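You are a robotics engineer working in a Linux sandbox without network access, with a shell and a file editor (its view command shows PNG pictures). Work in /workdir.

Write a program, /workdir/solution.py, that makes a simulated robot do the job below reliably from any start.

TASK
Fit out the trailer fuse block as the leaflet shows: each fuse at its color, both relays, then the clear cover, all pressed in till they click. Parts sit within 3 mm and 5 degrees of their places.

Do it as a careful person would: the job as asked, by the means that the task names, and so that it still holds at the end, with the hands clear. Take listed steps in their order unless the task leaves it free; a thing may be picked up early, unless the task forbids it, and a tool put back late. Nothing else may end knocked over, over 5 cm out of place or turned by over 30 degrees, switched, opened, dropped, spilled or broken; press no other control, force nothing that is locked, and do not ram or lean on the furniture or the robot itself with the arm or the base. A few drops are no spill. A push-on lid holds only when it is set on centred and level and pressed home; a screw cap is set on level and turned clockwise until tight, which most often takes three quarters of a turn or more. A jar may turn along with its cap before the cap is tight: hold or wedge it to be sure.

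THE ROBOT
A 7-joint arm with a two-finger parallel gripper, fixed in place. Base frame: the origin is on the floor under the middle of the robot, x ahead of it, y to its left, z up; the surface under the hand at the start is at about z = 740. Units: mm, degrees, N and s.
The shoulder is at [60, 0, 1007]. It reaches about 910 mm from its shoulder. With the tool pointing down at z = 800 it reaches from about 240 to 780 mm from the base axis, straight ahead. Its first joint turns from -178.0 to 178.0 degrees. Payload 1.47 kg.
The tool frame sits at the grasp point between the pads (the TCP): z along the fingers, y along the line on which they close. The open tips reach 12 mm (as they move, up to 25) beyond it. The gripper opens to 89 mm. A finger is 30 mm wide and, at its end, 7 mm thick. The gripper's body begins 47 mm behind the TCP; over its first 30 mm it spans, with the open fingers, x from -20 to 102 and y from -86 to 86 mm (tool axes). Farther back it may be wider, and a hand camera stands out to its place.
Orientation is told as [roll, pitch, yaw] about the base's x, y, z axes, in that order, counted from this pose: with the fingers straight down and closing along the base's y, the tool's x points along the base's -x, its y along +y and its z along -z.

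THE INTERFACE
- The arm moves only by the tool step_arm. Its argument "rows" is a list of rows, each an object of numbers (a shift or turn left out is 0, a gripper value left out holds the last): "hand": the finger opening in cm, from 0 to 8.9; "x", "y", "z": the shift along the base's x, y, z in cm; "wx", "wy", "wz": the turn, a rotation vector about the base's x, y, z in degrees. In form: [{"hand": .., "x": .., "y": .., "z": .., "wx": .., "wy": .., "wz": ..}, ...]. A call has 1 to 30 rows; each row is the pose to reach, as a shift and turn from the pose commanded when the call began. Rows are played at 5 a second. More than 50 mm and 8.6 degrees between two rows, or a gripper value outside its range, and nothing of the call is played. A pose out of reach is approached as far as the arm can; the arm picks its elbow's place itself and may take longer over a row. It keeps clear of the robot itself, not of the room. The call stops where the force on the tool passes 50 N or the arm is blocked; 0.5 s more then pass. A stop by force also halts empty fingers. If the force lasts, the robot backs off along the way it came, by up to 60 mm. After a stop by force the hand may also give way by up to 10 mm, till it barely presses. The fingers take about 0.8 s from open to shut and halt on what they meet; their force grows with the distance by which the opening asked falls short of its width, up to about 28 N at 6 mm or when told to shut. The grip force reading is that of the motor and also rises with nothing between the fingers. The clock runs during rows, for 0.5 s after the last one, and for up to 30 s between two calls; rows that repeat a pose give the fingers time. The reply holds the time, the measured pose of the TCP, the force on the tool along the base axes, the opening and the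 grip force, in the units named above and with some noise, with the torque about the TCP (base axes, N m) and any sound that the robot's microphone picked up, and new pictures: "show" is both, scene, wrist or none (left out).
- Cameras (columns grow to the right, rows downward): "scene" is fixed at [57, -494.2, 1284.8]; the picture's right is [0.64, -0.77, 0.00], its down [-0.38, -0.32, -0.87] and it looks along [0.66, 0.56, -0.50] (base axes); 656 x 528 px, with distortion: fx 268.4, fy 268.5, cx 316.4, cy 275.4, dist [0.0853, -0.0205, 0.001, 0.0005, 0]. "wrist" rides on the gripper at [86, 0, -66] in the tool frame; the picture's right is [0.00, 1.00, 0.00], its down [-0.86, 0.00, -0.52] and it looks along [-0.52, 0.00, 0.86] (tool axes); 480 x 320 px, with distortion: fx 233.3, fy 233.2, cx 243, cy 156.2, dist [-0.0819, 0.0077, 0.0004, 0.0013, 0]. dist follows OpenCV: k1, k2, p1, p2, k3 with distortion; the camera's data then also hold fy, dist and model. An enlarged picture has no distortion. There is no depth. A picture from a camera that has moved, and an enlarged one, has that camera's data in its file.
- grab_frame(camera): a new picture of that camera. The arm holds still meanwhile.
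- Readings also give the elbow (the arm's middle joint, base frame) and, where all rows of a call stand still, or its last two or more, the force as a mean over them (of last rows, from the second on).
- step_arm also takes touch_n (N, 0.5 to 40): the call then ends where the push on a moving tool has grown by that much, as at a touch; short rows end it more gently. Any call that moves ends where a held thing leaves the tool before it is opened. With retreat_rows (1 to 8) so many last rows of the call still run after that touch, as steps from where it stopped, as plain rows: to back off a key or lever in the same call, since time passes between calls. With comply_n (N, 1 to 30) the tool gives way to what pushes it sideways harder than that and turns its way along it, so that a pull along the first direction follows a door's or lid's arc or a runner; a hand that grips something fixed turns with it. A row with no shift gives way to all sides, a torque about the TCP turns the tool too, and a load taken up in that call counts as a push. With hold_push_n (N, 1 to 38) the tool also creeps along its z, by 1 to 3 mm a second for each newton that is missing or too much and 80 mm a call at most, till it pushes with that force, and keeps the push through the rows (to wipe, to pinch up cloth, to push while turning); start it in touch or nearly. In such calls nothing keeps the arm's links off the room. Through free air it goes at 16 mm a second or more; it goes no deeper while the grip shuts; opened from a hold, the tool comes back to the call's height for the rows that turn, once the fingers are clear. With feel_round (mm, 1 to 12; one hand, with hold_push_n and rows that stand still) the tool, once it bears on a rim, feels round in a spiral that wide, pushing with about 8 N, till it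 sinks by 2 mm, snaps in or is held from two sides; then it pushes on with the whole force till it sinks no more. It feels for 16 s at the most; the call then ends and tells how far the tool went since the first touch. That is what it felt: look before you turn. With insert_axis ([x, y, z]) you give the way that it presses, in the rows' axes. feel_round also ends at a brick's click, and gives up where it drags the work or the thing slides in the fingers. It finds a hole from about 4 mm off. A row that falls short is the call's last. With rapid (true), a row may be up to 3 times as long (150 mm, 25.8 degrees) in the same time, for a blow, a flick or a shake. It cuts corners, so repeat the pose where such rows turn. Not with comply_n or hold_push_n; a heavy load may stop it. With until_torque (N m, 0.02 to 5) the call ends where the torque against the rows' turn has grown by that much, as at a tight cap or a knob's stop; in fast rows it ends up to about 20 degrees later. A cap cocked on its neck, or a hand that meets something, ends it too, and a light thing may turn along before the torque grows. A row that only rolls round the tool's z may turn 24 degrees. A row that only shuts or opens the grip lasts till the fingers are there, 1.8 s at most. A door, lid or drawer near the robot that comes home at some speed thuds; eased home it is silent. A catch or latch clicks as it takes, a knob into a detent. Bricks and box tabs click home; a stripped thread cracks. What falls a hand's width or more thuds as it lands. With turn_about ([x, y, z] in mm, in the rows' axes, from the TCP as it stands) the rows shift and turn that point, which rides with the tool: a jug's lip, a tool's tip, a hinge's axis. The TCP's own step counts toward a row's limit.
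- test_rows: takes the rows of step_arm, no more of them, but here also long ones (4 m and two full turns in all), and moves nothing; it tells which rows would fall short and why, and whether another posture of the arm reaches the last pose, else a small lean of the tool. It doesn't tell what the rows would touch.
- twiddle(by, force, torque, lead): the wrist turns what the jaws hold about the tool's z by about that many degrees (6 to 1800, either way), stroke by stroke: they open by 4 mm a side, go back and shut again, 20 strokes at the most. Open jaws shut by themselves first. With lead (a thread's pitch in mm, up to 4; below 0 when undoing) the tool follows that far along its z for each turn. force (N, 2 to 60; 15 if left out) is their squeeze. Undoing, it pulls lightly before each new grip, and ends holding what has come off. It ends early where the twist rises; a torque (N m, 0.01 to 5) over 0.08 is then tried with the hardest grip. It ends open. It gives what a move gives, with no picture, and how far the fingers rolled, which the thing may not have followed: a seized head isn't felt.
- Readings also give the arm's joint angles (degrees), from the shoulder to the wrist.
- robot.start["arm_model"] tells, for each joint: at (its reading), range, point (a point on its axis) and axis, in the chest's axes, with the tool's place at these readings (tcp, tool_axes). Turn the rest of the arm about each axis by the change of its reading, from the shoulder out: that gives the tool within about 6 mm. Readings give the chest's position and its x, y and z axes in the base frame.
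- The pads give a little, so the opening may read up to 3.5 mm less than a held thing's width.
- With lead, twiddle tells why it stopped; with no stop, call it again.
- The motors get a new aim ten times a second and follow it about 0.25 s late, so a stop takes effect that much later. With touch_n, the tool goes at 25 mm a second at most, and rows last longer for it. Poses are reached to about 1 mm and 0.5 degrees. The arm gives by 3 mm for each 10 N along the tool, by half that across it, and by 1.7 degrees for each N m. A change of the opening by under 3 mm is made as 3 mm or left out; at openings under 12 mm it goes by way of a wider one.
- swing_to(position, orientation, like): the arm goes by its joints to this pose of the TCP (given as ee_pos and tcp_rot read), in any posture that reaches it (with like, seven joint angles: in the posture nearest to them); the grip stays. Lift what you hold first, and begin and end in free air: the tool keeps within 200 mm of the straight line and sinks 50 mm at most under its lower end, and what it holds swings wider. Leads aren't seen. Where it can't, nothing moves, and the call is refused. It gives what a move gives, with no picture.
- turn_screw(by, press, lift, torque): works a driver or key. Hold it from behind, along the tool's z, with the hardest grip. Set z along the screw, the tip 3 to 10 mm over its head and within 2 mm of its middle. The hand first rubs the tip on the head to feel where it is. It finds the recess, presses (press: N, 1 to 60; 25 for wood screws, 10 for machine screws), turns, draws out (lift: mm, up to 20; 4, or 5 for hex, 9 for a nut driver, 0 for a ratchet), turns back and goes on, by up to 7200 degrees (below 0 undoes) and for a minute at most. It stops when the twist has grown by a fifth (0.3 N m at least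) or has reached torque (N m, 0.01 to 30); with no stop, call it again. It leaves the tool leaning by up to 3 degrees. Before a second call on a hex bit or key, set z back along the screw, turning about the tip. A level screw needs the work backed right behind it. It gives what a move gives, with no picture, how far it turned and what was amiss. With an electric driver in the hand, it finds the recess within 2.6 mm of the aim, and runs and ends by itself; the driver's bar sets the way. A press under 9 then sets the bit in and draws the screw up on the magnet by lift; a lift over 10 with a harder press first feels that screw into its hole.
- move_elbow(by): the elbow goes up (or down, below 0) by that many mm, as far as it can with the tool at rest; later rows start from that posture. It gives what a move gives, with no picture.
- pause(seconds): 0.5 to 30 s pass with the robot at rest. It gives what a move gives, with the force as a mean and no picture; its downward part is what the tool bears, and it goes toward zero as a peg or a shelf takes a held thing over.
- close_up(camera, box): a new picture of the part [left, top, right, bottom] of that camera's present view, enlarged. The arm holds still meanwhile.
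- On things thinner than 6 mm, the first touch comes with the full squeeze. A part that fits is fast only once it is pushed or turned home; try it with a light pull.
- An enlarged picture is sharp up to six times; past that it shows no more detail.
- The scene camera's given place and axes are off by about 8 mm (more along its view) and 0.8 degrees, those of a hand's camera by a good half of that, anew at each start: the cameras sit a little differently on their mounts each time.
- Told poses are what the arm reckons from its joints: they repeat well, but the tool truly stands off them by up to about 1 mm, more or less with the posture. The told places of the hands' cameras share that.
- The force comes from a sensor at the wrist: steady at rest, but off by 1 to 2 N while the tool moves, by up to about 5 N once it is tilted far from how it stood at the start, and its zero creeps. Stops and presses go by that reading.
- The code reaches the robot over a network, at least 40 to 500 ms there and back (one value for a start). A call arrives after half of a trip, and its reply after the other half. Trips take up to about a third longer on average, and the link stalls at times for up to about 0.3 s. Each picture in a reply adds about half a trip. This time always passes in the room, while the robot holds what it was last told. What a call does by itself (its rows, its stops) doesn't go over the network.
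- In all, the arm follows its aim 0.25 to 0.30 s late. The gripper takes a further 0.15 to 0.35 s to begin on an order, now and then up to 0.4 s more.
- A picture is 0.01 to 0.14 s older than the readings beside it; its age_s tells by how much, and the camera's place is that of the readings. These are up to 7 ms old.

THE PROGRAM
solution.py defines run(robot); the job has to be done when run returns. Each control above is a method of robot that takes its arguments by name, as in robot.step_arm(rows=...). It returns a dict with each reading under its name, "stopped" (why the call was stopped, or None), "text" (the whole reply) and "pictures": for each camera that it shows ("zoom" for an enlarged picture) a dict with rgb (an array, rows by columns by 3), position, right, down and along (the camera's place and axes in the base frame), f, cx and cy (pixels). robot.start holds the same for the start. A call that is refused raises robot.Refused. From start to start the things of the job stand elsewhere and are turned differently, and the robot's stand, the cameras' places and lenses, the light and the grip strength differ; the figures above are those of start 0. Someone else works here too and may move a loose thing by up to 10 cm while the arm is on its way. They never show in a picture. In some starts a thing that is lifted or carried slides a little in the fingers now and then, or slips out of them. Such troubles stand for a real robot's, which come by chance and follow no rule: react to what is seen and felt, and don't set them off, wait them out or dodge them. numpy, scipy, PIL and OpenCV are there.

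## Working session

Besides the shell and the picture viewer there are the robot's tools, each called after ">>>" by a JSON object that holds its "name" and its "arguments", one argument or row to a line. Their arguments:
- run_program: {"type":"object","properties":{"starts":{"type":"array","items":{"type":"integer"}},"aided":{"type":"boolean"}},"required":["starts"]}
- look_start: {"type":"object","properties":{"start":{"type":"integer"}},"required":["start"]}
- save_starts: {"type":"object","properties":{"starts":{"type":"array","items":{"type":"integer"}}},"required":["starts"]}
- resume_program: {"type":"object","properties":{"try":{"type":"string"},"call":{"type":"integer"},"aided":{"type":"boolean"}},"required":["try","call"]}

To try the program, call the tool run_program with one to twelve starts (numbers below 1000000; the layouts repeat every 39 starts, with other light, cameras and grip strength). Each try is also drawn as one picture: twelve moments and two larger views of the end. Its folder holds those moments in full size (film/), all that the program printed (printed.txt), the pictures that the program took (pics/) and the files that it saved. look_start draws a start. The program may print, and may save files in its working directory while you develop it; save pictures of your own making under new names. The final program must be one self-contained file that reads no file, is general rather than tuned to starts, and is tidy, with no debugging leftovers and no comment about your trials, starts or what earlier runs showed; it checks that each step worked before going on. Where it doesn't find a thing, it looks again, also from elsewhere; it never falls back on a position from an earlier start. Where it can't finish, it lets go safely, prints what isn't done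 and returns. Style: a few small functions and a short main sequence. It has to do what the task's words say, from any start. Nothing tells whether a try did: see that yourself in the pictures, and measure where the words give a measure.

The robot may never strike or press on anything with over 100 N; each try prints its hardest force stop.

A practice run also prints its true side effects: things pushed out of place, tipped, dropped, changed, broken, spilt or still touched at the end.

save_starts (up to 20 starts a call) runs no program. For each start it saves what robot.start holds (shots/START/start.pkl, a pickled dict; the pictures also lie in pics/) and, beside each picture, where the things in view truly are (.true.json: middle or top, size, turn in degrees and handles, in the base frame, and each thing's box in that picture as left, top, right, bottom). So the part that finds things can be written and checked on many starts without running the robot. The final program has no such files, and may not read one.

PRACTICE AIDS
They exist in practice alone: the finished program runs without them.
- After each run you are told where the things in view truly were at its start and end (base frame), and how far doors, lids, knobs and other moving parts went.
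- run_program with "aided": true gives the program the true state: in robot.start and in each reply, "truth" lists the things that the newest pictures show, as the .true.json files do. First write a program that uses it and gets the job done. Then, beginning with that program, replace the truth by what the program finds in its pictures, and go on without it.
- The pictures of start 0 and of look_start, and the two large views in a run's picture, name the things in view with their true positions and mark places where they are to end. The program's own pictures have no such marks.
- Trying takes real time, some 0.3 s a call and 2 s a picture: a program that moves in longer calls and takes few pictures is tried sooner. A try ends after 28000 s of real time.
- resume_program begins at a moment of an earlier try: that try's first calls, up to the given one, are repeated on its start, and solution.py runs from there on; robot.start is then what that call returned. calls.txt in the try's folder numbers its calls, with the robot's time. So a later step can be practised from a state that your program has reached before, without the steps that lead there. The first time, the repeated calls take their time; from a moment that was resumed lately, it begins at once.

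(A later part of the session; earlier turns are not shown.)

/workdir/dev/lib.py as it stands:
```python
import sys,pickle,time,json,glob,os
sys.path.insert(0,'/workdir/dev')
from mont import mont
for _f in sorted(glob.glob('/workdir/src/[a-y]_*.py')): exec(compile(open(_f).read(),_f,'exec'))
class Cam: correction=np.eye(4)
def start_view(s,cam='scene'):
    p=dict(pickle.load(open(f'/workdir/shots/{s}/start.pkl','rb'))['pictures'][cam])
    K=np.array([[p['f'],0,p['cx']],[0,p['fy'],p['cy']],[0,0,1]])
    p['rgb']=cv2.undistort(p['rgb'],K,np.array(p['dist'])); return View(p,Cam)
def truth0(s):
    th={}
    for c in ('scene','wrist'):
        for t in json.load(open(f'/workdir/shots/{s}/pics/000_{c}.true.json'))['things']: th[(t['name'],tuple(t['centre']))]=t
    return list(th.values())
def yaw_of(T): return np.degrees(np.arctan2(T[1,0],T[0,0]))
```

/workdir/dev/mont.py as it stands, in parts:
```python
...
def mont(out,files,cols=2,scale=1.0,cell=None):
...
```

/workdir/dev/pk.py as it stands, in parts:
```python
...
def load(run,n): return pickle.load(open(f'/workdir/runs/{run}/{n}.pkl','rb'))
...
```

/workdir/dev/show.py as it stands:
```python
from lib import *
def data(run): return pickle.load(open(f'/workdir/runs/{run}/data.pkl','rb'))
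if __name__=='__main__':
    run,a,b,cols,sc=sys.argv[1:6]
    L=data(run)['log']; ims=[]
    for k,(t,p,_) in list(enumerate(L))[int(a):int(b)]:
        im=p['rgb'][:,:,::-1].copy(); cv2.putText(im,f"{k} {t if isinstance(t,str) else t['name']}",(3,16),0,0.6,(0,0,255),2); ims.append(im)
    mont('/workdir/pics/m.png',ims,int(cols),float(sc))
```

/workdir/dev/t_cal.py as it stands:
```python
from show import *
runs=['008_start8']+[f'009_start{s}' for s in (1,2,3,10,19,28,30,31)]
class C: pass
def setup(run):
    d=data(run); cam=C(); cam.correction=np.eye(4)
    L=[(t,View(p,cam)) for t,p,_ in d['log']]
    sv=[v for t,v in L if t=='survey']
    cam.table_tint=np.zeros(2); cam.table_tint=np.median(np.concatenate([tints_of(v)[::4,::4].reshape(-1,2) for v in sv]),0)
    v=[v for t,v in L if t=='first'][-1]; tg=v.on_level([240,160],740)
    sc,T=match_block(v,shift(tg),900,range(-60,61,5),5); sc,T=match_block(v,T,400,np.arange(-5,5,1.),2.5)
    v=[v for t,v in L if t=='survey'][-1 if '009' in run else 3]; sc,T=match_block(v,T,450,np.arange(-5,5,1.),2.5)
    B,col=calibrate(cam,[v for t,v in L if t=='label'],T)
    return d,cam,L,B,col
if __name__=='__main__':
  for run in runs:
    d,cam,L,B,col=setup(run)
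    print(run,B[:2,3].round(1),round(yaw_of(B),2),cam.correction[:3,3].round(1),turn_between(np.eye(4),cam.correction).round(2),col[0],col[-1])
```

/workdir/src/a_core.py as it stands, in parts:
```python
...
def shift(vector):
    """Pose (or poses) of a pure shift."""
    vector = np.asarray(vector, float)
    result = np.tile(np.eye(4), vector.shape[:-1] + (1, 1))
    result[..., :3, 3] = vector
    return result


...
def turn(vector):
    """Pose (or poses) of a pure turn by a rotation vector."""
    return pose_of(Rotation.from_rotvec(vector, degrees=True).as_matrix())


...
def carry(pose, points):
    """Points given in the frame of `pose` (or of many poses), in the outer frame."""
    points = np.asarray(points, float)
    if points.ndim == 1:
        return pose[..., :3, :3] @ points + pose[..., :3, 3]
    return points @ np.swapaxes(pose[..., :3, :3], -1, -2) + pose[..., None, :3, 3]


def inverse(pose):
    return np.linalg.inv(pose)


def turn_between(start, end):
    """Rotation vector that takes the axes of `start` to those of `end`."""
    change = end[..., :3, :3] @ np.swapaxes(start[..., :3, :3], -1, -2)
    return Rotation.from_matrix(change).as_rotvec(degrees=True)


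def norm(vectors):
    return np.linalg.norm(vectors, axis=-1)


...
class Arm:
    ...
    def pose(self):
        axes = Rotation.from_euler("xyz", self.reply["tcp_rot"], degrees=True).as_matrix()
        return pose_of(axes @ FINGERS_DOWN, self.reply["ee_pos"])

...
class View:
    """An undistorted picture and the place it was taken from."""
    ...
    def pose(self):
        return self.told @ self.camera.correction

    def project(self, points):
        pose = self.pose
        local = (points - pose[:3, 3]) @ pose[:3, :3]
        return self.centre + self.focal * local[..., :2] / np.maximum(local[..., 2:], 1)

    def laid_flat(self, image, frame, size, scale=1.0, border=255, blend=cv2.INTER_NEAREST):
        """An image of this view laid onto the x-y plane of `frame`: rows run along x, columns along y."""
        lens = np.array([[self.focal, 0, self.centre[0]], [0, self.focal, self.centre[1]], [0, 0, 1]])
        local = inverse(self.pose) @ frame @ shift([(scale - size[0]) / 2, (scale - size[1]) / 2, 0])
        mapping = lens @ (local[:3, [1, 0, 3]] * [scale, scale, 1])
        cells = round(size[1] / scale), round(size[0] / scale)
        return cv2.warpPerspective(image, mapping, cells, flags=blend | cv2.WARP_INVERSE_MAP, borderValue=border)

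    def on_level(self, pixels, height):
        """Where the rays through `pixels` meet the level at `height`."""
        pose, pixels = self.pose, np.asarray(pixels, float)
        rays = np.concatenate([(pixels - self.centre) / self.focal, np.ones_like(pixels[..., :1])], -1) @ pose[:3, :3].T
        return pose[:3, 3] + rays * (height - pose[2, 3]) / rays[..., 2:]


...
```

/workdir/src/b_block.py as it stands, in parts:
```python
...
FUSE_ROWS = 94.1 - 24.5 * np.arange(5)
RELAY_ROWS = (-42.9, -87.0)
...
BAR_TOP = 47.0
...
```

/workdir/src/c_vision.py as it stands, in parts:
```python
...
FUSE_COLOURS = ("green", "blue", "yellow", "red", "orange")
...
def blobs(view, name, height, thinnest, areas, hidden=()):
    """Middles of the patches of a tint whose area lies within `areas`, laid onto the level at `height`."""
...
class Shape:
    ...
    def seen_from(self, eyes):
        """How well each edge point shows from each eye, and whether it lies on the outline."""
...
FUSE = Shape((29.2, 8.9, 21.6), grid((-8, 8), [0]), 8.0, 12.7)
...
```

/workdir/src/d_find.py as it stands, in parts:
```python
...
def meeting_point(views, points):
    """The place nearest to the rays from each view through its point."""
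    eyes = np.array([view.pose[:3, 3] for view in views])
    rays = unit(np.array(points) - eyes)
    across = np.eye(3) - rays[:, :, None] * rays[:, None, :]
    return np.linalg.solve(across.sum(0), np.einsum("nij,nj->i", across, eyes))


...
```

```bash
cd /workdir && grep -n -B22 -A3 snap runs/007*/printed.txt | cut -c1-190 | head -50; awk '/^    \. /{ if ($2>=611 && $2<=617) print }' runs/010_start0/log.txt | cut -c1-250
```

```text
30-   tip z [ 531.6 -119.3  773.9]
31-go [ 531.1 -139.2  811.8] t 38.9 [531.3, -139.7, 817.3] [-0.3, -28.4, 90.0] F [-0.5, -1.4, 9.4] T [0.22, -0.01, -0.01] w 28.8 28.4 q [-52, 68, 55, 64, 156, -75, -100] []
32-   tip z [ 531.6 -119.3  773.9]
33-go [ 531.1 -139.2  810.8] t 40.3 [531.4, -139.7, 816.9] [-0.3, -28.5, 90.0] F [-0.7, -1.5, 10.8] T [0.24, 0.01, -0.01] w 28.8 27.9 q [-52, 68, 55, 64, 156, -75, -100] []
34-   tip z [ 531.7 -119.2  773.5]
35-go [ 531.1 -139.2  812.8] t 42.1 [531.4, -139.7, 816.9] [-0.3, -28.4, 90.0] F [0.0, -1.5, 8.0] T [0.19, -0.01, -0.01] w 28.8 28.0 q [-52, 68, 55, 64, 156, -75, -100] []
36-grip 40 t 44.4 [531.3, -139.8, 816.9] [-0.3, -28.5, 89.9] F [-0.2, -0.1, -0.4] T [0.05, -0.02, -0.02] w 40.0 0.1 q [-52, 68, 56, 64, 156, -75, -100] []
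37-go [ 531.1 -139.2  862.8] t 45.9 [531.2, -138.8, 862.9] [0.1, -28.2, 89.8] F [0.0, 0.3, -0.3] T [-0.01, 0.0, -0.01] w 40.0 0.0 q [-52, 64, 57, 62, 157, -79, -98] []
38-grip 0 t 48.4 [531.1, -138.9, 862.8] [0.1, -28.2, 89.8] F [-0.2, 0.3, -0.3] T [-0.02, -0.03, -0.02] w 0.0 22.5 q [-52, 64, 57, 62, 157, -79, -98] []
39-go [ 531.1 -119.   850. ] t 50.3 [531.1, -119.8, 850.4] [-0.1, -0.1, 89.9] F [0.0, 0.1, -0.1] T [-0.01, 0.0, 0.0] w 0.0 23.0 q [-42, 47, 48, 83, 144, -66, -78] []
40-go [ 531.1 -119.   820. ] t 53.9 [531.3, -118.9, 832.2] [0.0, -0.2, 89.9] F [-0.1, 0.4, 0.7] T [-0.07, 0.04, 0.0] w 0.0 23.4 q [-41, 48, 47, 84, 143, -64, -77] ['stopped in row 14: the fo
41-top z 807.9000000000001
42-go [ 531.1 -119.   830.7] t 55.4 [531.4, -118.9, 832.1] [-0.1, -0.2, 89.9] F [0.0, 0.2, 2.7] T [-0.06, 0.03, 0.0] w 0.0 21.9 q [-41, 48, 47, 84, 143, -64, -77] []
43-go [ 531.1 -119.   829.2] t 56.8 [531.5, -119.0, 832.1] [-0.1, -0.1, 89.9] F [-0.9, 0.4, 6.5] T [-0.08, 0.07, 0.01] w 0.0 21.7 q [-41, 48, 47, 84, 143, -64, -77] []
44-go [ 531.1 -119.   827.7] t 58.2 [531.7, -119.0, 832.0] [-0.1, -0.1, 89.9] F [-1.0, 0.1, 8.1] T [-0.03, 0.09, 0.0] w 0.0 22.3 q [-41, 48, 47, 84, 143, -64, -77] []
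45-go [ 531.1 -119.   826.2] t 59.8 [531.9, -119.0, 831.7] [-0.3, -0.1, 89.9] F [0.3, 0.2, 11.5] T [-0.04, 0.08, 0.0] w 0.0 21.9 q [-41, 48, 47, 84, 142, -64, -77] []
46-go [ 531.1 -119.   824.7] t 61.3 [531.9, -119.1, 831.5] [-0.3, -0.1, 89.9] F [-0.1, 0.1, 13.3] T [0.01, 0.09, 0.01] w 0.0 22.0 q [-41, 48, 47, 84, 142, -64, -77] []
47-go [ 531.1 -119.   823.2] t 62.8 [531.9, -119.0, 831.2] [-0.4, -0.1, 89.9] F [-0.4, 0.3, 14.7] T [-0.03, 0.06, 0.0] w 0.0 21.6 q [-41, 48, 47, 84, 142, -63, -77] []
48-go [ 531.1 -119.   821.7] t 64.3 [531.8, -119.0, 831.0] [-0.4, 0.0, 89.9] F [-0.8, 0.1, 16.9] T [0.01, 0.11, 0.0] w 0.0 22.3 q [-41, 48, 47, 84, 142, -63, -77] []
49-go [ 531.1 -119.   820.2] t 65.8 [531.5, -119.0, 830.7] [-0.4, 0.0, 89.9] F [-2.5, 0.4, 20.5] T [-0.02, 0.12, 0.0] w 0.0 21.8 q [-41, 48, 47, 84, 142, -63, -77] []
50-go [ 531.1 -119.   818.7] t 67.2 [531.6, -119.0, 830.7] [-0.2, 0.0, 89.9] F [-5.9, 0.7, 23.7] T [-0.01, 0.19, 0.0] w 0.0 22.1 q [-41, 49, 47, 84, 142, -64, -77] []
51-go [ 531.1 -119.   817.2] t 68.8 [531.6, -119.0, 830.7] [-0.2, 0.0, 89.9] F [-6.6, 0.6, 25.7] T [0.02, 0.19, 0.0] w 0.0 22.1 q [-41, 49, 47, 84, 142, -64, -77] []
52:go [ 531.1 -119.   815.7] t 70.4 [531.0, -119.1, 827.2] [0.0, -0.2, 89.9] F [0.2, 0.2, 0.4] T [-0.03, 0.07, 0.0] w 0.0 22.4 q [-41, 49, 47, 84, 142, -63, -77] ['heard: snap', 'stopped in 
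53-go [ 531.  -119.1  825.7] t 71.8 [531.3, -119.0, 827.2] [-0.1, -0.2, 89.9] F [-0.7, 0.1, 4.0] T [-0.01, 0.08, -0.01] w 0.0 21.7 q [-41, 49, 47, 84, 142, -63, -77] []
54-go [ 531.  -119.1  824.2] t 73.3 [531.3, -119.0, 827.1] [-0.1, -0.1, 89.9] F [-1.4, 0.5, 5.8] T [-0.05, 0.1, -0.01] w 0.0 21.8 q [-41, 49, 47, 84, 142, -63, -77] []
55-go [ 531.  -119.1  822.7] t 74.7 [531.3, -119.0, 827.1] [-0.1, -0.1, 89.9] F [-2.4, 0.4, 9.5] T [-0.03, 0.12, 0.01] w 0.0 22.4 q [-41, 49, 47, 84, 142, -63, -77] []
    . 611 swing  1015.4 [532.2, -70.8, 871.3] [0.1, -0.2, -179.8] F [0.1, 1.2, -0.3] w 0.0 [-9, 8, 0, 123, 0, 48, -8] 
    . 612 step_ {'touch_n': 6} 1017.8 [531.5, -70.1, 840.4] [0.1, -0.1, -179.8] F [0.4, 0.8, 0.0] w 0.0 [-9, 12, 0, 125, 0, 43, -8] 
    . 613 step_ {'touch_n': 3} 1020.5 [531.8, -70.3, 830.7] [0.1, -0.1, -179.8] F [0.2, 1.1, 0.7] w 0.0 [-9, 13, 0, 126, 0, 42, -8] ['stopped in row 10: the force on the tool changed by as much as was asked; the commanded pose now lies on the r']
    . 614 step_ {'touch_n': 30} 1023.6 [531.7, -70.3, 830.7] [0.1, -0.1, -179.8] F [-0.5, 0.9, 1.7] w 0.0 [-8, 13, 0, 126, 0, 42, -8] ['stopped in row 11: the force on the tool changed by as much as was asked; the commanded pose now lies on the r']
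    . 615 step_ {'touch_n': 40} 1028.1 [536.0, -71.3, 827.1] [0.2, 0.4, -179.9] F [-1.1, 0.2, 3.3] w 0.0 [-8, 14, 0, 125, 0, 41, -8] ['heard: snap', 'stopped in row 19: the force on the tool changed by as much as was asked; the commanded pose now lie
    . 616 step_  1029.5 [535.9, -71.2, 871.2] [0.2, 0.4, -179.8] F [0.9, 0.5, 0.0] w 0.0 [-8, 9, 0, 123, 0, 48, -8] 
    . 617 swing  1031.2 [473.6, 89.9, 950.4] [-1.4, 7.6, -145.6] F [0.3, 0.9, 0.1] w 0.0 [11, -12, 0, 134, 5, 51, -27] 
```

```bash
cd /workdir && sed -n 104,109p runs/010_start0/calls.txt | cut -c1-200; cat > solution.py <<'E'
def show(tag,r):
    ex=[l[:150] for l in r['text'].split('\n') if l.split(':')[0] not in('time','ee_pos','tcp_rot','contact_force','wrist_torque','grip_width','finger_force','joint angles','elbow','chest position','chest axes',"joints allow a turn about the tool's z of",'stops so far')]
    print(tag,r['time'],r['ee_pos'],r['tcp_rot'],'F',r['contact_force'],'T',r['wrist_torque'],ex)
def run(robot):
    show('start',robot.start)
    for f in (10,15,20,25,30,34,38,38):
        r=robot.step_arm(rows=[{'z':0}]*10,hold_push_n=f); show(f,r)
        if 'heard' in r['text']: break
    r=robot.step_arm(rows=[{'z':2},{'z':4}]); show('up',r)
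E
```

```text
104 161.1 s step_arm
105 164.7 s step_arm
106 168.4 s step_arm
107 169.9 s step_arm
108 171.2 s step_arm
109 172.8 s swing_to
```

>>> {"name": "resume_program", "arguments": {
  "try": "010_start0",
  "call": 106
}}

```text
start 0: the program ran to its end; ended at 192 s after 9 calls; force stops 0; side effects: none; picture: runs/011_start0/film.png
truly, at the start (base frame, mm): red fuse middle [463.0, 339.0, 744.0], turned -7.0 degrees; yellow fuse middle [382.0, 258.0, 744.0], turned -37.0 degrees; green fuse middle [460.0, 55.0, 744.0], turned 67.0 degrees; orange fuse middle [612.0, 119.0, 744.0], turned 119.0 degrees; blue fuse middle [310.0, 20.0, 744.0], turned 44.0 degrees; relay middle [342.0, -186.0, 752.0], turned -71.0 degrees; relay middle [404.0, -367.0, 752.0], turned -171.0 degrees; fuse block cover middle [650.0, -481.0, 765.0], turned 73.0 degrees; purple fuse middle [552.0, 173.0, 765.0], turned -81.0 degrees; fuse holder middle [555.0, 156.0, 750.0], turned -81.0 degrees
truly, at the end (base frame, mm): red fuse middle [463.0, 339.0, 744.0], turned -7.0 degrees; yellow fuse middle [382.0, 258.0, 744.0], turned -37.0 degrees; green fuse middle [531.0, -48.0, 790.0], turned 90.0 degrees; orange fuse middle [612.0, 119.0, 744.0], turned 119.0 degrees; blue fuse middle [310.0, 20.0, 744.0], turned 44.0 degrees; relay middle [342.0, -186.0, 752.0], turned -71.0 degrees; relay middle [404.0, -367.0, 752.0], turned -171.0 degrees; fuse block cover middle [650.0, -481.0, 765.0], turned 73.0 degrees; fuse holder middle [555.0, 156.0, 750.0], turned -81.0 degrees; purple fuse middle [552.0, 173.0, 765.0], turned -81.0 degrees; leaflet middle [824.0, -46.0, 873.0], turned -106.0 degrees; relay holder middle [505.0, -380.0, 750.0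], turned -90.0 degrees
start 167.6 [532.1, -46.5, 831.6] [0.0, -0.3, -179.7] F [-1.7, 0.2, 3.8] T [0.0, 0.04, 0.02] ["stopped in row 14: the force on the tool changed by as much as was asked; the commanded pose now lies on the row's line, as far along as the tool got"]
10 170.5 [532.1, -46.5, 831.6] [0.0, -0.3, -179.7] F [-5.5, 0.7, 11.5] T [-0.03, 0.15, 0.02] ['mean force: [-4.39, 0.02, 9.81]']
15 173.3 [532.1, -46.4, 831.5] [0.1, -0.2, -179.7] F [-6.3, -0.4, 15.0] T [-0.01, 0.18, 0.03] ['mean force: [-6.18, -0.24, 14.38]']
20 176.2 [532.1, -46.5, 831.5] [0.0, -0.3, -179.7] F [-9.6, 0.9, 19.7] T [0.01, 0.25, 0.01] ['mean force: [-9.51, 0.61, 19.78]']
25 179.0 [532.1, -46.5, 831.4] [0.1, -0.2, -179.7] F [-11.4, 0.2, 24.8] T [0.0, 0.3, 0.02] ['mean force: [-11.2, 0.23, 24.28]']
30 181.8 [532.1, -46.5, 831.4] [0.0, -0.3, -179.7] F [-14.7, 1.5, 29.6] T [0.02, 0.38, 0.0] ['mean force: [-14.59, 1.15, 29.74]']
34 184.7 [532.0, -46.5, 831.3] [0.0, -0.2, -179.7] F [-15.5, 0.6, 32.7] T [0.01, 0.4, 0.01] ['mean force: [-16.31, 1.08, 33.61]']
38 187.5 [532.0, -46.5, 831.2] [0.0, -0.2, -179.7] F [-18.4, 1.0, 38.6] T [0.01, 0.49, 0.01] ['mean force: [-18.57, 1.4, 37.85]']
38 190.4 [532.0, -46.5, 831.2] [0.0, -0.2, -179.7] F [-18.9, 2.1, 37.4] T [0.01, 0.46, -0.02] ['mean force: [-19.11, 1.87, 38.01]']
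up 191.8 [531.5, -46.3, 853.4] [0.0, -0.2, -179.7] F [0.4, 0.3, 0.1] T [-0.03, 0.03, 0.0] []
```

```bash
cd /workdir && cat > dev/xshow.py <<'E'
import numpy as np
def show(tag,r):
    ex=[l[:150] for l in r['text'].split('\n') if l.split(':')[0] not in('time','ee_pos','tcp_rot','contact_force','wrist_torque','grip_width','finger_force','joint angles','elbow','chest position','chest axes',"joints allow a turn about the tool's z of",'stops so far')]
    print(tag,r['time'],r['ee_pos'],r['tcp_rot'],'F',r['contact_force'],'T',r['wrist_torque'],ex)
E
cat dev/xshow.py > solution.py; cat >> solution.py <<'E'
def run(robot):
    r=robot.start
    for f in (10,20,30,38):
        r=robot.step_arm(rows=[{'z':0}]*10,hold_push_n=f,comply_n=2); show(f,r)
        if 'heard' in r['text']: break
    r=robot.step_arm(rows=[{'z':2},{'z':4}]); show('up',r)
E
```

```text
(no output)
```

>>> {"name": "resume_program", "arguments": {
  "try": "010_start0",
  "call": 106
}}

```text
start 0: the program ran to its end; ended at 178 s after 4 calls; force stops 0; side effects: none; picture: runs/012_start0/film.png
truly, at the start (base frame, mm): red fuse middle [463.0, 339.0, 744.0], turned -7.0 degrees; yellow fuse middle [382.0, 258.0, 744.0], turned -37.0 degrees; green fuse middle [460.0, 55.0, 744.0], turned 67.0 degrees; orange fuse middle [612.0, 119.0, 744.0], turned 119.0 degrees; blue fuse middle [310.0, 20.0, 744.0], turned 44.0 degrees; relay middle [342.0, -186.0, 752.0], turned -71.0 degrees; relay middle [404.0, -367.0, 752.0], turned -171.0 degrees; fuse block cover middle [650.0, -481.0, 765.0], turned 73.0 degrees; purple fuse middle [552.0, 173.0, 765.0], turned -81.0 degrees; fuse holder middle [555.0, 156.0, 750.0], turned -81.0 degrees
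truly, at the end (base frame, mm): red fuse middle [463.0, 339.0, 744.0], turned -7.0 degrees; yellow fuse middle [382.0, 258.0, 744.0], turned -37.0 degrees; green fuse middle [530.0, -48.0, 785.0], turned 90.0 degrees; orange fuse middle [612.0, 119.0, 744.0], turned 119.0 degrees; blue fuse middle [310.0, 20.0, 744.0], turned 44.0 degrees; relay middle [342.0, -186.0, 752.0], turned -71.0 degrees; relay middle [404.0, -367.0, 752.0], turned -171.0 degrees; fuse block cover middle [650.0, -481.0, 765.0], turned 73.0 degrees; fuse holder middle [555.0, 156.0, 750.0], turned -81.0 degrees; purple fuse middle [552.0, 173.0, 765.0], turned -81.0 degrees; leaflet middle [824.0, -46.0, 873.0], turned -106.0 degrees; relay holder middle [505.0, -380.0, 750.0], turned -90.0 degrees
10 170.5 [532.0, -46.7, 831.6] [0.0, 0.0, -179.7] F [-1.0, 0.9, 9.3] T [-0.02, 0.11, 0.0] ['mean force: [-2.39, 0.22, 9.17]']
20 173.3 [531.3, -46.4, 831.0] [0.1, 0.4, -179.7] F [-1.2, 0.1, 19.6] T [0.03, 0.01, 0.0] ['mean force: [-2.64, 0.4, 18.53]']
30 176.2 [530.5, -46.2, 826.8] [0.1, 0.4, -179.7] F [-0.2, 0.5, 29.2] T [-0.03, 0.2, 0.0] ['mean force: [-2.04, 0.58, 27.35]', 'heard: snap']
up 177.6 [522.2, -45.4, 848.1] [-0.1, -0.9, -179.7] F [0.1, 0.1, 0.0] T [0.0, 0.01, 0.01] []
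```

```bash
cd /workdir && cat dev/t_fit.py | head -40; cat dev/mont.py | head -30
```

```text
from t_cal import *
def draw(v,shape,T,col=(0,0,255)):
    im=v.rgb[:,:,::-1].copy(); w,_=shape.seen_from(carry(inverse(T),v.pose[:3,3])[None])
    for u,k in zip(v.project(carry(T,shape.points)),w[0]):
        if k>0.1 and abs(u).max()<1e4: cv2.circle(im,(int(u[0]*8),int(u[1]*8)),16,col,-1,cv2.LINE_AA,3)
    return im
if __name__=='__main__':
  ims=[]
  for run in (sys.argv[1:] or runs):
    d,cam,L,B,col=setup(run)
    print(run,B[:2,3].round(1),round(yaw_of(B),2),cam.correction[:3,3].round(1),turn_between(np.eye(4),cam.correction).round(2))
    groups={}
    for t,v in L:
        if not isinstance(t,str) and 'cover' not in t['name'] and v.focal>600: groups.setdefault(str(t),(t,[]))[1].append(v)
    for t,vs in groups.values():
        tint=t['name'].split()[0]; sh=RELAY if tint=='relay' else FUSE; t0=time.time()
        pts=[min(blobs(v,tint,t['centre'][2],5,(120,2500)),key=lambda m:norm(m-t['centre']),default=None) for v in vs]
        ok=[k for k,p in enumerate(pts) if p is not None]
        if len(ok)<2: print('  no blob',tint); continue
        m=meeting_point([vs[k] for k in ok],[pts[k] for k in ok])
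        T,q=fit_part(sh,tint,vs,m); u=-T[:3,2]
        c=sh.hull(T).pose[:3,3]; yaw=np.degrees(np.arctan2(u[1],u[0])); tilt=np.degrees(np.arccos(T[2,2]))
        dy=(yaw-t['yaw']+180)%360-180 if t['tilt']==90 else (yaw_of(T)+90-t['yaw']+90)%180-90
        bad=norm(c-t['centre'])>1.8 or abs(tilt-t['tilt'])>3 or (abs(dy)>2 and t['tilt'] in(0,90)) or q<0.5
        if bad or t['tilt']!=90: print('  ',tint,'q %.2f'%q,(c-t['centre']).round(1),'dyaw %.1f tilt %.0f/%d'%(dy,tilt,t['tilt']),'blob',(m-T[:3,3]).round(),len(ok),'%.1fs'%(time.time()-t0),'BAD'*int(bad))
        else: print('   ok',tint,'%.2f'%q,(c-t['centre']).round(1)[:2],'%.1f'%dy,end='')
        if abs(dy)>5 and t["tilt"]==90 or abs(tilt-t["tilt"])>4 or q<0.42: ims+=[draw(v,sh,T) for v in vs]
    print()
  if ims: mont('/workdir/pics/m.png',ims[:18],6,0.55)
import sys,cv2,numpy as np
def mont(out,files,cols=2,scale=1.0,cell=None):
    ims=[cv2.imread(f) if isinstance(f,str) else f for f in files]
    ims=[cv2.resize(i,None,fx=scale,fy=scale,interpolation=cv2.INTER_CUBIC if scale>1 else cv2.INTER_AREA) for i in ims]
    H=max(i.shape[0] for i in ims);W=max(i.shape[1] for i in ims)
    rows=(len(ims)+cols-1)//cols
    o=np.zeros((rows*H,cols*W,3),np.uint8)
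    for k,i in enumerate(ims):
        r,c=divmod(k,cols); o[r*H:r*H+i.shape[0],c*W:c*W+i.shape[1]]=i
        if isinstance(files[k],str): cv2.putText(o,files[k].split('/')[-1][:-4],(c*W+3,r*H+14),0,0.5,(0,0,255),1)
    cv2.imwrite(out,o)
if __name__=='__main__':
    mont(sys.argv[1],sys.argv[4:],int(sys.argv[2]),float(sys.argv[3]))
```

```bash
cd /workdir
cat > dev/rl.py <<'E'
from lib import *
class RunData:
    def __init__(s,run):
        s.d=d=pickle.load(open(f'/workdir/runs/{run}/data.pkl','rb'))
        class C: correction=d['correction']; table_tint=d['tint']
        s.cam=C; s.block=d['block']
    def view(s,n): return View(s.d['pics'][n-1][0],s.cam)     # n = pic count after the shot
    def tool(s,n): return s.d['pics'][n-1][1]
    def truth(s,n): return s.d['pics'][n-1][2]
    def ev(s,name): return [(n,r) for k,n,r in s.d['ev'] if k==name]
def draw(v,shape,T,col=(0,0,255),im=None):
    im=v.rgb[:,:,::-1].copy() if im is None else im; w,_=shape.seen_from(carry(inverse(T),v.pose[:3,3])[None])
    for u,k in zip(v.project(carry(T,shape.points)),w[0]):
        if k>0.1 and abs(u).max()<1e4: cv2.circle(im,(int(u[0]*8),int(u[1]*8)),16,col,-1,cv2.LINE_AA,3)
    return im
def label(im,t):
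    im=np.ascontiguousarray(im); cv2.putText(im,str(t),(5,25),0,0.8,(0,0,255),2); return im
E
cd dev && python3 -c "
from rl import *
R=RunData('010_start0')
ev=R.ev('seen_in_hand'); print([n for n,r in ev])
ims=[label(draw(R.view(n),FUSE,R.tool(n)@r[0]),n) for n,r in ev[:12]]
print(ims[0].shape)
mont('/workdir/pics/m.png',ims,4,0.8)
"
```

```text
[19, 20, 62, 63, 69, 70, 83, 84, 114, 115, 163, 164, 206, 207, 260, 261, 268, 269]
(320, 480, 3)
```

View /workdir/pics/m.png

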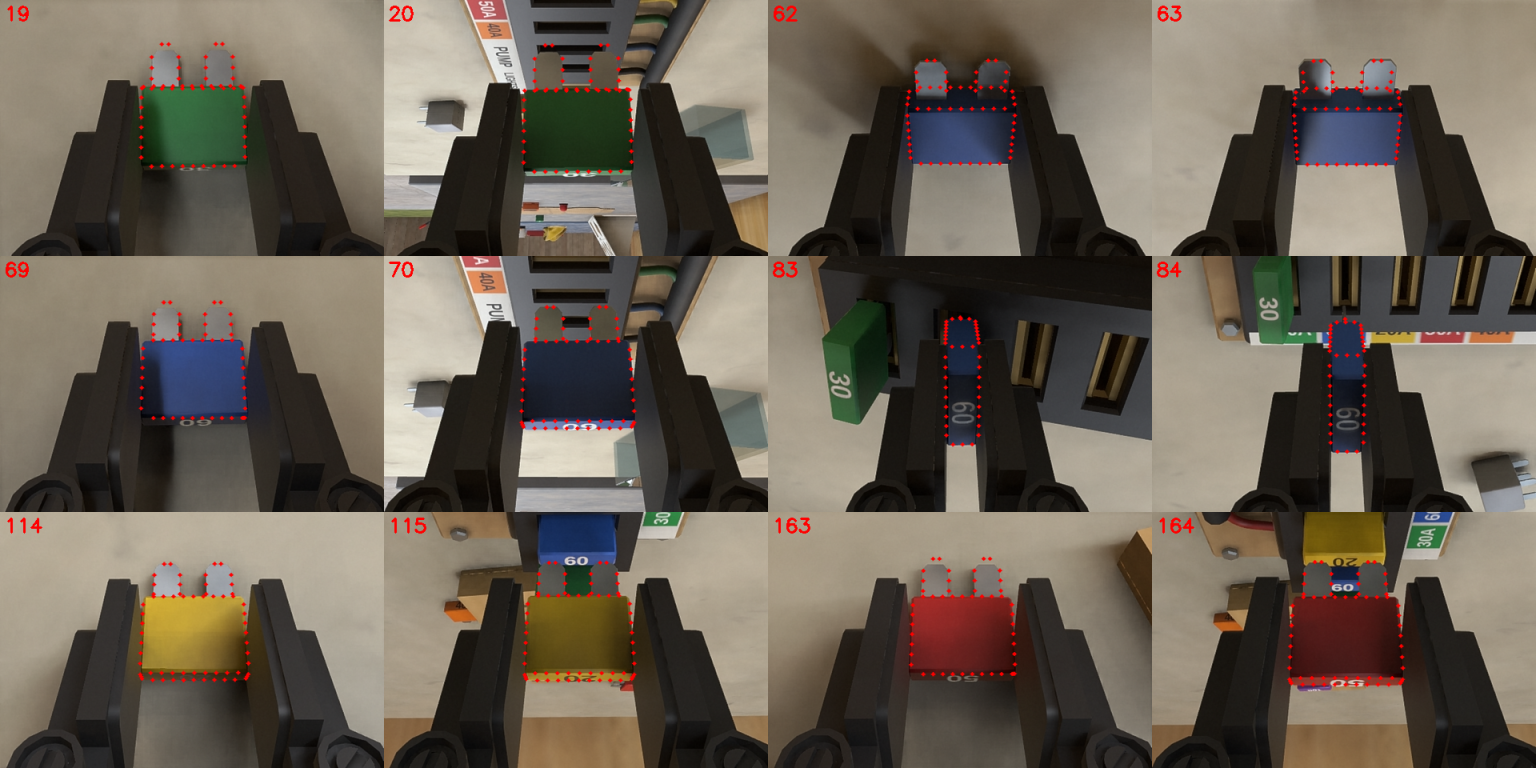

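```bash
cd /workdir && cat dev/xshow.py > solution.py; cat >> solution.py <<'E'
def run(robot):
    r=robot.start; show('s',r)
    cur=np.array(r['ee_pos'],float); base=np.array([531.3,-23.8,834.0])
    def go(p,step=20,**k):
        nonlocal cur
        d=np.array(p)-cur; n=int(max(1,np.ceil(np.linalg.norm(d)/step)))
        rows=[dict(zip('xyz',(d*min(1,(i+1)/n)/10).tolist())) for i in range(n+1)]
        r=robot.step_arm(rows=rows,**k)
        if r['stopped']:
            s=np.clip((np.array(r['ee_pos'])-cur)@d/(d@d),0,1); cur=cur+s*d
        else: cur=np.array(p,float)
        return r
    for dx,dy in [(0,y) for y in (0,-1,1,-2,2,-3,3,-4,4,-5,5)]+[(x,0) for x in (-2,2,-3,3,-4,4,-6,6)]+[(0,0)]:
        p=base+[dx,dy,0]; go(p)
        r=go(p+[0,0,-17],step=1.0,touch_n=3)
        print(dx,dy,'tip',np.round(np.array(r['ee_pos'])-[531.3,-23.8,818.3-773.5],1),r['tcp_rot'],r['contact_force'])
        go(p)
E
```

```text
(no output)
```

>>> {"name": "resume_program", "arguments": {
  "try": "010_start0",
  "call": 95
}}

```text
start 0: the program ran to its end; ended at 254 s after 60 calls; force stops 0; side effects: fb green is still touched; picture: runs/013_start0/film.png
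truly, at the start (base frame, mm): red fuse middle [463.0, 339.0, 744.0], turned -7.0 degrees; yellow fuse middle [382.0, 258.0, 744.0], turned -37.0 degrees; green fuse middle [460.0, 55.0, 744.0], turned 67.0 degrees; orange fuse middle [612.0, 119.0, 744.0], turned 119.0 degrees; blue fuse middle [310.0, 20.0, 744.0], turned 44.0 degrees; relay middle [342.0, -186.0, 752.0], turned -71.0 degrees; relay middle [404.0, -367.0, 752.0], turned -171.0 degrees; fuse block cover middle [650.0, -481.0, 765.0], turned 73.0 degrees; purple fuse middle [552.0, 173.0, 765.0], turned -81.0 degrees; fuse holder middle [555.0, 156.0, 750.0], turned -81.0 degrees
truly, at the end (base frame, mm): red fuse middle [463.0, 339.0, 744.0], turned -7.0 degrees; yellow fuse middle [382.0, 258.0, 744.0], turned -37.0 degrees; green fuse middle [530.0, -49.0, 807.0], turned 90.0 degrees; blue fuse middle [310.0, 20.0, 744.0], turned 44.0 degrees; relay middle [342.0, -186.0, 752.0], turned -71.0 degrees; relay middle [404.0, -367.0, 752.0], turned -171.0 degrees; fuse block cover middle [650.0, -481.0, 765.0], turned 73.0 degrees; fuse holder middle [555.0, 156.0, 750.0], turned -81.0 degrees; purple fuse middle [552.0, 173.0, 765.0], turned -81.0 degrees; leaflet middle [824.0, -46.0, 873.0], turned -106.0 degrees; relay holder middle [505.0, -380.0, 750.0], turned -90.0 degrees
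s 141.6 [531.5, -24.2, 863.3] [0.3, -31.8, -89.9] F [-0.1, 0.1, -0.4] T [-0.04, -0.02, 0.01] ['mean force: [-0.13, 0.14, -0.21]']
0 0 tip [ 2.000e-01 -4.000e-01  7.781e+02] [0.3, -31.8, -89.9] [0.2, -0.5, 0.5]
0 -1 tip [-3.000e-01 -9.000e-01  7.781e+02] [0.3, -31.8, -89.9] [0.4, -0.5, 0.1]
0 1 tip [0.000e+00 3.000e-01 7.779e+02] [0.3, -31.9, -89.9] [-0.3, -0.8, 0.9]
0 -2 tip [-4.000e-01 -2.000e+00  7.811e+02] [0.3, -31.7, -89.9] [0.2, 0.4, 0.4]
0 2 tip [1.000e-01 1.300e+00 7.782e+02] [0.4, -31.8, -89.9] [0.2, -0.6, 0.4]
0 -3 tip [ 1.00e-01 -2.80e+00  7.81e+02] [0.3, -31.8, -89.9] [0.4, 0.1, 0.2]
0 3 tip [1.00e-01 2.80e+00 7.78e+02] [0.5, -32.0, -90.0] [0.6, -0.5, -0.2]
0 -4 tip [ 2.000e-01 -3.400e+00  7.858e+02] [0.5, -32.0, -90.0] [-0.1, 0.3, 0.1]
0 4 tip [4.000e-01 4.000e+00 7.777e+02] [0.5, -32.0, -90.1] [0.5, -0.1, 0.4]
0 -5 tip [-2.000e-01 -4.100e+00  7.858e+02] [0.5, -32.0, -90.0] [0.2, 0.9, 0.5]
0 5 tip [3.000e-01 5.100e+00 7.777e+02] [0.5, -32.0, -90.1] [0.7, -0.4, 0.1]
-2 0 tip [-1.700e+00  6.000e-01  7.807e+02] [0.5, -32.0, -90.0] [0.1, 0.4, 0.1]
2 0 tip [2.000e+00 7.000e-01 7.804e+02] [0.5, -32.0, -90.0] [0.1, 0.0, 0.6]
-3 0 tip [-3.300e+00  7.000e-01  7.806e+02] [0.5, -32.0, -90.0] [0.1, -0.1, 0.5]
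3 0 tip [2.100e+00 4.000e-01 7.822e+02] [0.4, -32.0, -90.0] [-0.6, 0.2, -0.5]
-4 0 tip [-4.100e+00  6.000e-01  7.806e+02] [0.5, -32.0, -90.0] [0.0, 0.4, 0.3]
4 0 tip [3.20e+00 1.00e-01 7.84e+02] [0.4, -32.0, -90.0] [-0.2, 0.4, 0.1]
-6 0 tip [-4.900e+00 -1.000e-01  7.834e+02] [0.5, -32.0, -90.0] [1.3, -0.1, 0.0]
6 0 tip [5.400e+00 2.000e-01 7.854e+02] [0.5, -32.0, -90.0] [0.3, 0.3, 0.3]
0 0 tip [-5.000e-01  3.000e-01  7.806e+02] [0.5, -32.0, -90.0] [0.0, 0.5, 0.2]
```

```bash
cd /workdir/dev && python3 -c "
from rl import *
R=RunData('010_start0')
ev=R.ev('seen_in_hand')
for n,r in ev[:14]:
    T=R.tool(n); tr=R.truth(n)
    if tr is None: print(n,'none'); continue
    things=tr['things'] if isinstance(tr,dict) else tr
    t=min(things,key=lambda t:norm(np.array(t['centre'])-carry(T,25*Z)))
    print(n,t['name'],t['centre'],t.get('yaw'),t.get('tilt'),t.get('foot_top_z'),'in tool',carry(inverse(T),t['centre']).round(1),'tool',T[:3,3].round(1), 'seen hull',carry(r[0],[0,0,-6.35]).round(1))
"; grep -E "^(pick_up|carry_over)" ../runs/010_start0/log.txt | head -14
```

```text
19 green fuse [460.0, 55.0, 745.0] -40.0 90 [740.0, 749.0] in tool [-4.3 -0.9 34.5] tool [450.3  29.8 766.9] seen hull [-4.3  0.1 37. ]
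20 green fuse [531.0, -47.0, 835.0] 90.0 1 [818.0, 852.0] in tool [-4.6 -0.2 36. ] tool [531.1 -24.1 863.1] seen hull [-4.1 -0.1 36. ]
62 blue fuse [311.0, 20.0, 745.0] -137.0 90 [740.0, 749.0] in tool [ 7.   0.1 22.8] tool [306.5  15.7 768. ] seen hull [ 4.4 -0.1 25.7]
63 blue fuse [402.0, 166.0, 789.0] 28.0 90 [784.0, 793.0] in tool [ 6.1  0.7 22.9] tool [401.4 160.7 812.1] seen hull [ 1.1  0.8 28.1]
69 blue fuse [402.0, 169.0, 745.0] -94.0 90 [740.0, 749.0] in tool [-7.5 -0.1 32.6] tool [402.  142.2 765.1] seen hull [-10.2   0.2  37. ]
70 blue fuse [531.0, -71.0, 835.0] 90.0 1 [817.0, 852.0] in tool [-7.6 -1.1 33.3] tool [532.1 -50.5 862.3] seen hull [-9.3  0.  34.6]
83 blue fuse [531.0, -75.0, 793.0] 91.0 13 [775.0, 810.0] in tool [-0.5  0.4 29.2] tool [532.7 -80.5 821.6] seen hull [-3.9 -0.1 32.1]
84 blue fuse [531.0, -71.0, 835.0] 90.0 1 [818.0, 852.0] in tool [-0.2  0.9 29.7] tool [531.9 -70.1 864.7] seen hull [-4.7 -0.2 33.3]
114 yellow fuse [382.0, 258.0, 745.0] 47.0 90 [740.0, 749.0] in tool [-6.   0.6 33.8] tool [359.6 275.5 764.3] seen hull [-8.  -0.1 33.7]
115 yellow fuse [531.0, -96.0, 835.0] -90.0 1 [817.0, 852.0] in tool [-6.2  0.8 32.9] tool [ 532.  -115.   862.6] seen hull [-8.6  0.4 34.3]
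163 red fuse [557.0, 323.0, 745.0] 77.0 90 [740.0, 749.0] in tool [-6.9  0.7 33.2] tool [529.7 326.8 764.8] seen hull [-9.7  0.1 36.2]
164 red fuse [531.0, -119.0, 835.0] -90.0 0 [818.0, 852.0] in tool [-6.5  0.7 33.3] tool [ 531.8 -138.5  862.8] seen hull [-9.5  0.2 34.8]
206 orange fuse [640.0, 129.0, 745.0] 163.0 90 [740.0, 749.0] in tool [-6.6 -0.8 33.5] tool [645.2 103.  766.6] seen hull [-8.7  0.2 36.8]
207 orange fuse [531.0, -145.0, 835.0] 90.0 1 [818.0, 852.0] in tool [-6.8 -0.8 34.5] tool [ 531.8 -122.9  862.4] seen hull [-7.3  0.2 34.3]
pick_up -> P([-7.4, 0.0, 29.7] r[-109, -109, 31]) [pic 18 call 87 cpu 0.2]
carry_over -> P([-7.4, 0.0, 29.7] r[-109, -109, 31]) [pic 20 call 96 cpu 0.4]
pick_up -> P([0.1, 0.0, 23.6] r[68, -68, -70]) [pic 61 call 343 cpu 0.1]
carry_over -> P([-3.1, 0.9, 25.8] r[69, -69, -69]) [pic 63 call 350 cpu 0.5]
pick_up -> P([-10.1, 0.0, 27.1] r[-114, -114, 24]) [pic 68 call 377 cpu 0.1]
carry_over -> P([-7.3, -0.1, 24.9] r[-121, -121, 13]) [pic 70 call 386 cpu 0.4]
pick_up -> P([0.1, 0.0, 22.5] r[180, -1, -2]) [pic 82 call 461 cpu 0.2]
carry_over -> P([-1.2, -0.1, 23.5] r[180, -1, -7]) [pic 84 call 465 cpu 0.4]
pick_up -> P([-9.9, 0.0, 27.3] r[-114, -114, 24]) [pic 113 call 643 cpu 0.3]
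carry_over -> P([-9.9, 0.0, 27.3] r[-114, -114, 24]) [pic 115 call 652 cpu 0.6]
pick_up !! the fingers stand 0 mm apart instead of 29
pick_up -> P([-10.0, 0.0, 27.0] r[-114, -114, 24]) [pic 162 call 933 cpu 0.3]
carry_over -> P([-8.2, 0.1, 25.7] r[-120, -120, 14]) [pic 164 call 942 cpu 0.5]
pick_up -> P([-9.4, 0.0, 28.1] r[-112, -112, 28]) [pic 205 call 1191 cpu 0.1]
```

```bash
cd /workdir/dev && python3 -c "
from rl import *
R=RunData('010_start0')
B=R.block
ims=[]
for n in (9,10,11,12,13):
    v=R.view(n); print(n,v.pose[:3,3].round(),round(v.focal))
    im=v.laid_flat(v.rgb,B@shift([0,0,BAR_TOP]),(70,250),0.2,(0,0,0),cv2.INTER_LINEAR)[:,:,::-1].copy()
    im=np.clip(im*2.0,0,255).astype(np.uint8)
    for r in list(FUSE_ROWS)+list(RELAY_ROWS):
        c=int((r+125)/0.2); cv2.line(im,(c,0),(c,60),(0,0,255),1); cv2.line(im,(c,290),(c,350),(0,0,255),1)
    cv2.line(im,(0,175),(30,175),(0,0,255),1);cv2.line(im,(1220,175),(1250,175),(0,0,255),1)
    ims.append(im)
mont('/workdir/pics/m.png',ims[:4],1,1)
"
```

```text
9 [489.   8. 979.] 400
10 [ 489. -192.  979.] 397
11 [ 472. -170.  941.] 382
12 [ 419.  -93. 1079.] 653
13 [468. -17. 940.] 381
```

View /workdir/pics/m.png

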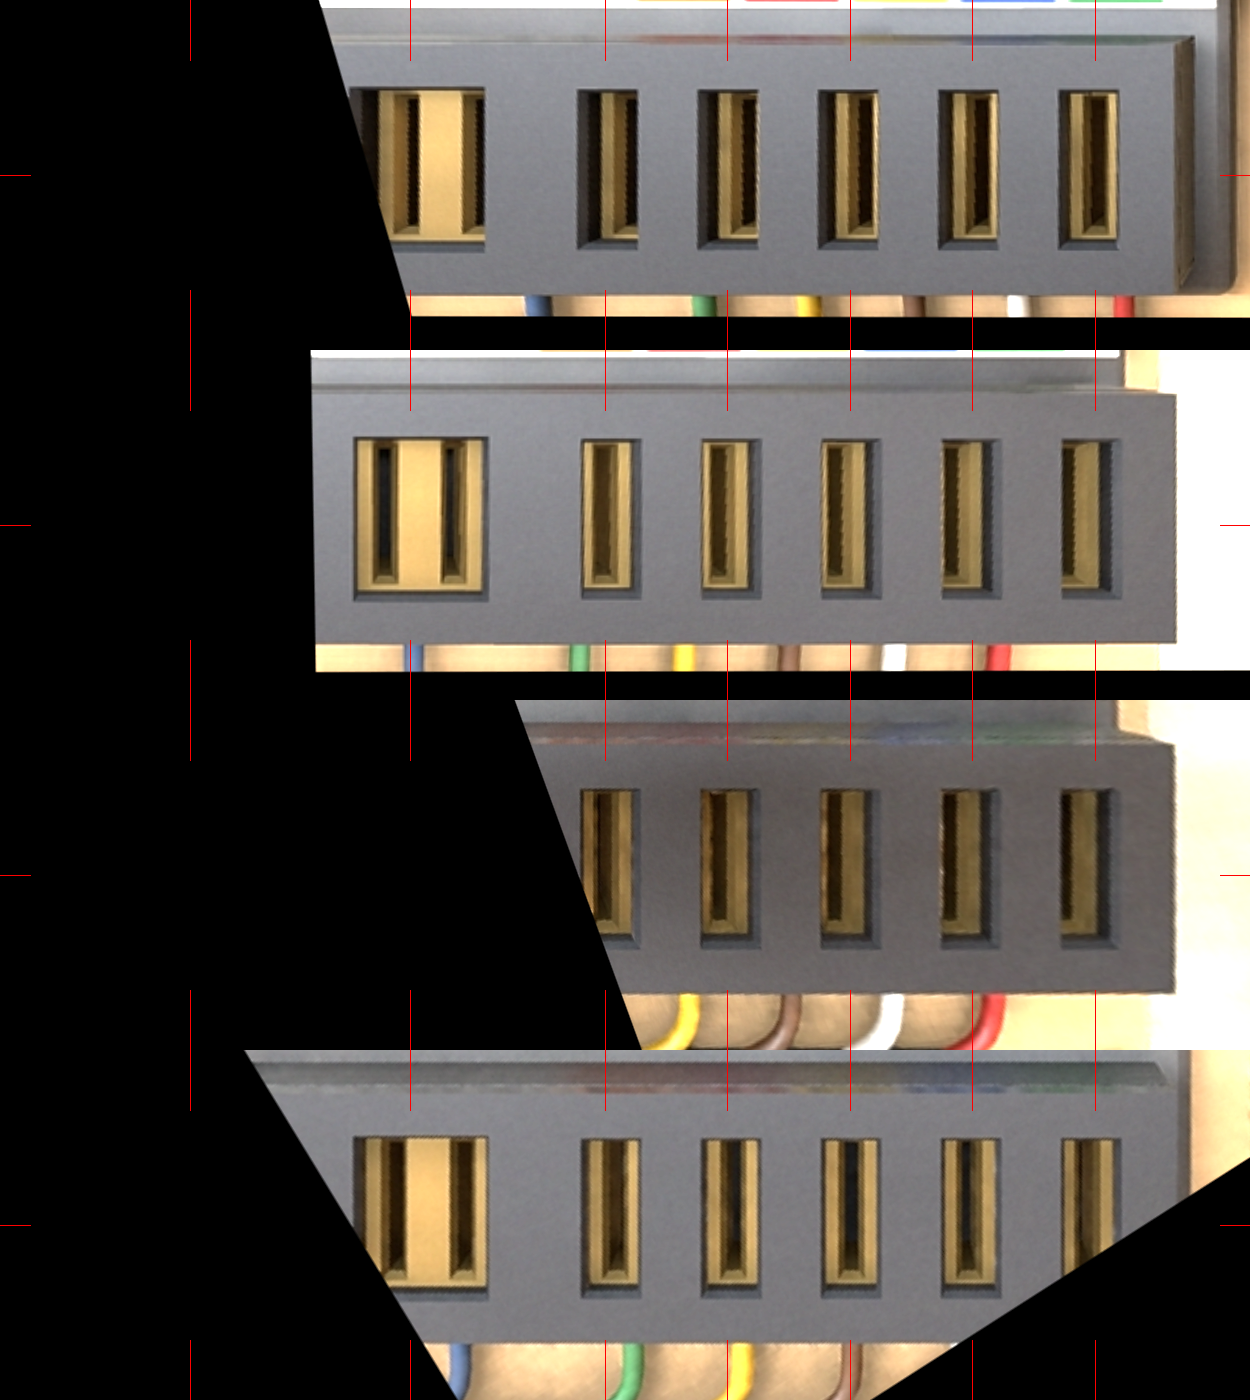

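```bash
cd /workdir/dev && cat t_cal.py | head -30; python3 -c "
from rl import *
R=RunData('010_start0')
B=R.block; print(B.round(4)); c=R.cam.correction; print(c[:3,3].round(2),turn_between(np.eye(4),c).round(3))
views=[R.view(n) for n in range(9,14)]
for name,corr in (('run',c),('old',shift([-2.121,-.454,1.734])@turn([.132,.029,-.016])),('none',np.eye(4))):
  R.cam.correction=corr; print(name)
  for col in FUSE_COLOURS:
    vs=[];ps=[]
    for v in views:
        for m in blobs(v,col,765,0.8,(270,430)):
            if abs(m[0]-489)<10 and -160<m[1]<-30: vs.append(v); ps.append(m)
    p=meeting_point(vs,ps); print('  ',col,len(vs),p.round(2),[ (v.on_level(v.project(q),p[2])-p)[:2].round(1).tolist() for v,q in zip(vs,ps)])
"
```

```text
from show import *
runs=['008_start8']+[f'009_start{s}' for s in (1,2,3,10,19,28,30,31)]
class C: pass
def setup(run):
    d=data(run); cam=C(); cam.correction=np.eye(4)
    L=[(t,View(p,cam)) for t,p,_ in d['log']]
    sv=[v for t,v in L if t=='survey']
    cam.table_tint=np.zeros(2); cam.table_tint=np.median(np.concatenate([tints_of(v)[::4,::4].reshape(-1,2) for v in sv]),0)
    v=[v for t,v in L if t=='first'][-1]; tg=v.on_level([240,160],740)
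    sc,T=match_block(v,shift(tg),900,range(-60,61,5),5); sc,T=match_block(v,T,400,np.arange(-5,5,1.),2.5)
    v=[v for t,v in L if t=='survey'][-1 if '009' in run else 3]; sc,T=match_block(v,T,450,np.arange(-5,5,1.),2.5)
    B,col=calibrate(cam,[v for t,v in L if t=='label'],T)
    return d,cam,L,B,col
if __name__=='__main__':
  for run in runs:
    d,cam,L,B,col=setup(run)
    print(run,B[:2,3].round(1),round(yaw_of(B),2),cam.correction[:3,3].round(1),turn_between(np.eye(4),cam.correction).round(2),col[0],col[-1])
[[ 1.000000e+00 -2.000000e-03  0.000000e+00  5.317450e+02]
 [ 2.000000e-03  1.000000e+00  0.000000e+00 -1.399726e+02]
 [ 0.000000e+00  0.000000e+00  1.000000e+00  7.400000e+02]
 [ 0.000000e+00  0.000000e+00  0.000000e+00  1.000000e+00]]
[-2.31  0.04  5.85] [-0.069  0.014 -0.   ]
run
   green 5 [489.4  -46.97 765.58] [[0.1, -0.3], [0.1, 0.2], [-0.0, -0.2], [-0.2, 0.1], [0.0, 0.2]]
   blue 5 [489.51 -70.9  765.59] [[0.2, -0.3], [0.0, 0.1], [-0.0, -0.1], [-0.2, 0.1], [-0.0, 0.2]]
   yellow 5 [489.47 -94.91 765.66] [[0.0, -0.4], [0.1, 0.1], [0.0, -0.1], [-0.2, 0.1], [0.0, 0.3]]
   red 5 [ 489.49 -118.99  765.67] [[-0.0, -0.4], [0.1, 0.1], [0.0, -0.1], [-0.1, 0.1], [-0.0, 0.3]]
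   orange 5 [ 489.64 -142.99  765.67] [[0.2, -0.4], [0.1, 0.2], [-0.0, -0.2], [-0.1, 0.1], [-0.1, 0.3]]
old
   green 5 [491.18 -46.   765.25] [[0.6, -2.6], [0.6, 1.9], [-1.2, -2.7], [0.6, 0.9], [-0.7, 2.1]]
   blue 5 [491.3  -70.36 765.26] [[0.7, -2.7], [0.5, 1.8], [-1.2, -2.5], [0.5, 1.0], [-0.7, 2.1]]
   yellow 5 [491.28 -94.8  765.34] [[0.6, -2.7], [0.6, 1.7], [-1.2, -2.5], [0.6, 1.1], [-0.7, 2.2]]
   red 5 [ 491.31 -119.31  765.38] [[0.5, -2.8], [0.6, 1.6], [-1.2, -2.4], [0.6, 1.2], [-0.7, 2.2]]
   orange 5 [ 491.46 -143.72  765.44] [[0.7, -2.8], [0.6, 1.6], [-1.3, -2.5], [0.6, 1.2], [-0.8, 2.4]]
none
   green 5 [490.87 -47.5  766.91] [[0.4, -3.1], [0.4, 1.5], [-3.1, -2.4], [0.9, 0.4], [1.2, 3.2]]
   blue 5 [490.99 -71.88 766.87] [[0.5, -3.2], [0.4, 1.4], [-3.1, -2.2], [0.9, 0.5], [1.2, 3.1]]
   yellow 5 [490.95 -96.36 766.92] [[0.4, -3.3], [0.5, 1.3], [-3.1, -2.1], [0.9, 0.6], [1.2, 3.1]]
   red 5 [ 490.97 -120.9   766.96] [[0.3, -3.3], [0.5, 1.3], [-3.1, -2.0], [1.0, 0.7], [1.2, 3.0]]
   orange 5 [ 491.12 -145.34  767.04] [[0.5, -3.3], [0.5, 1.3], [-3.2, -1.9], [0.9, 0.7], [1.1, 3.1]]
```

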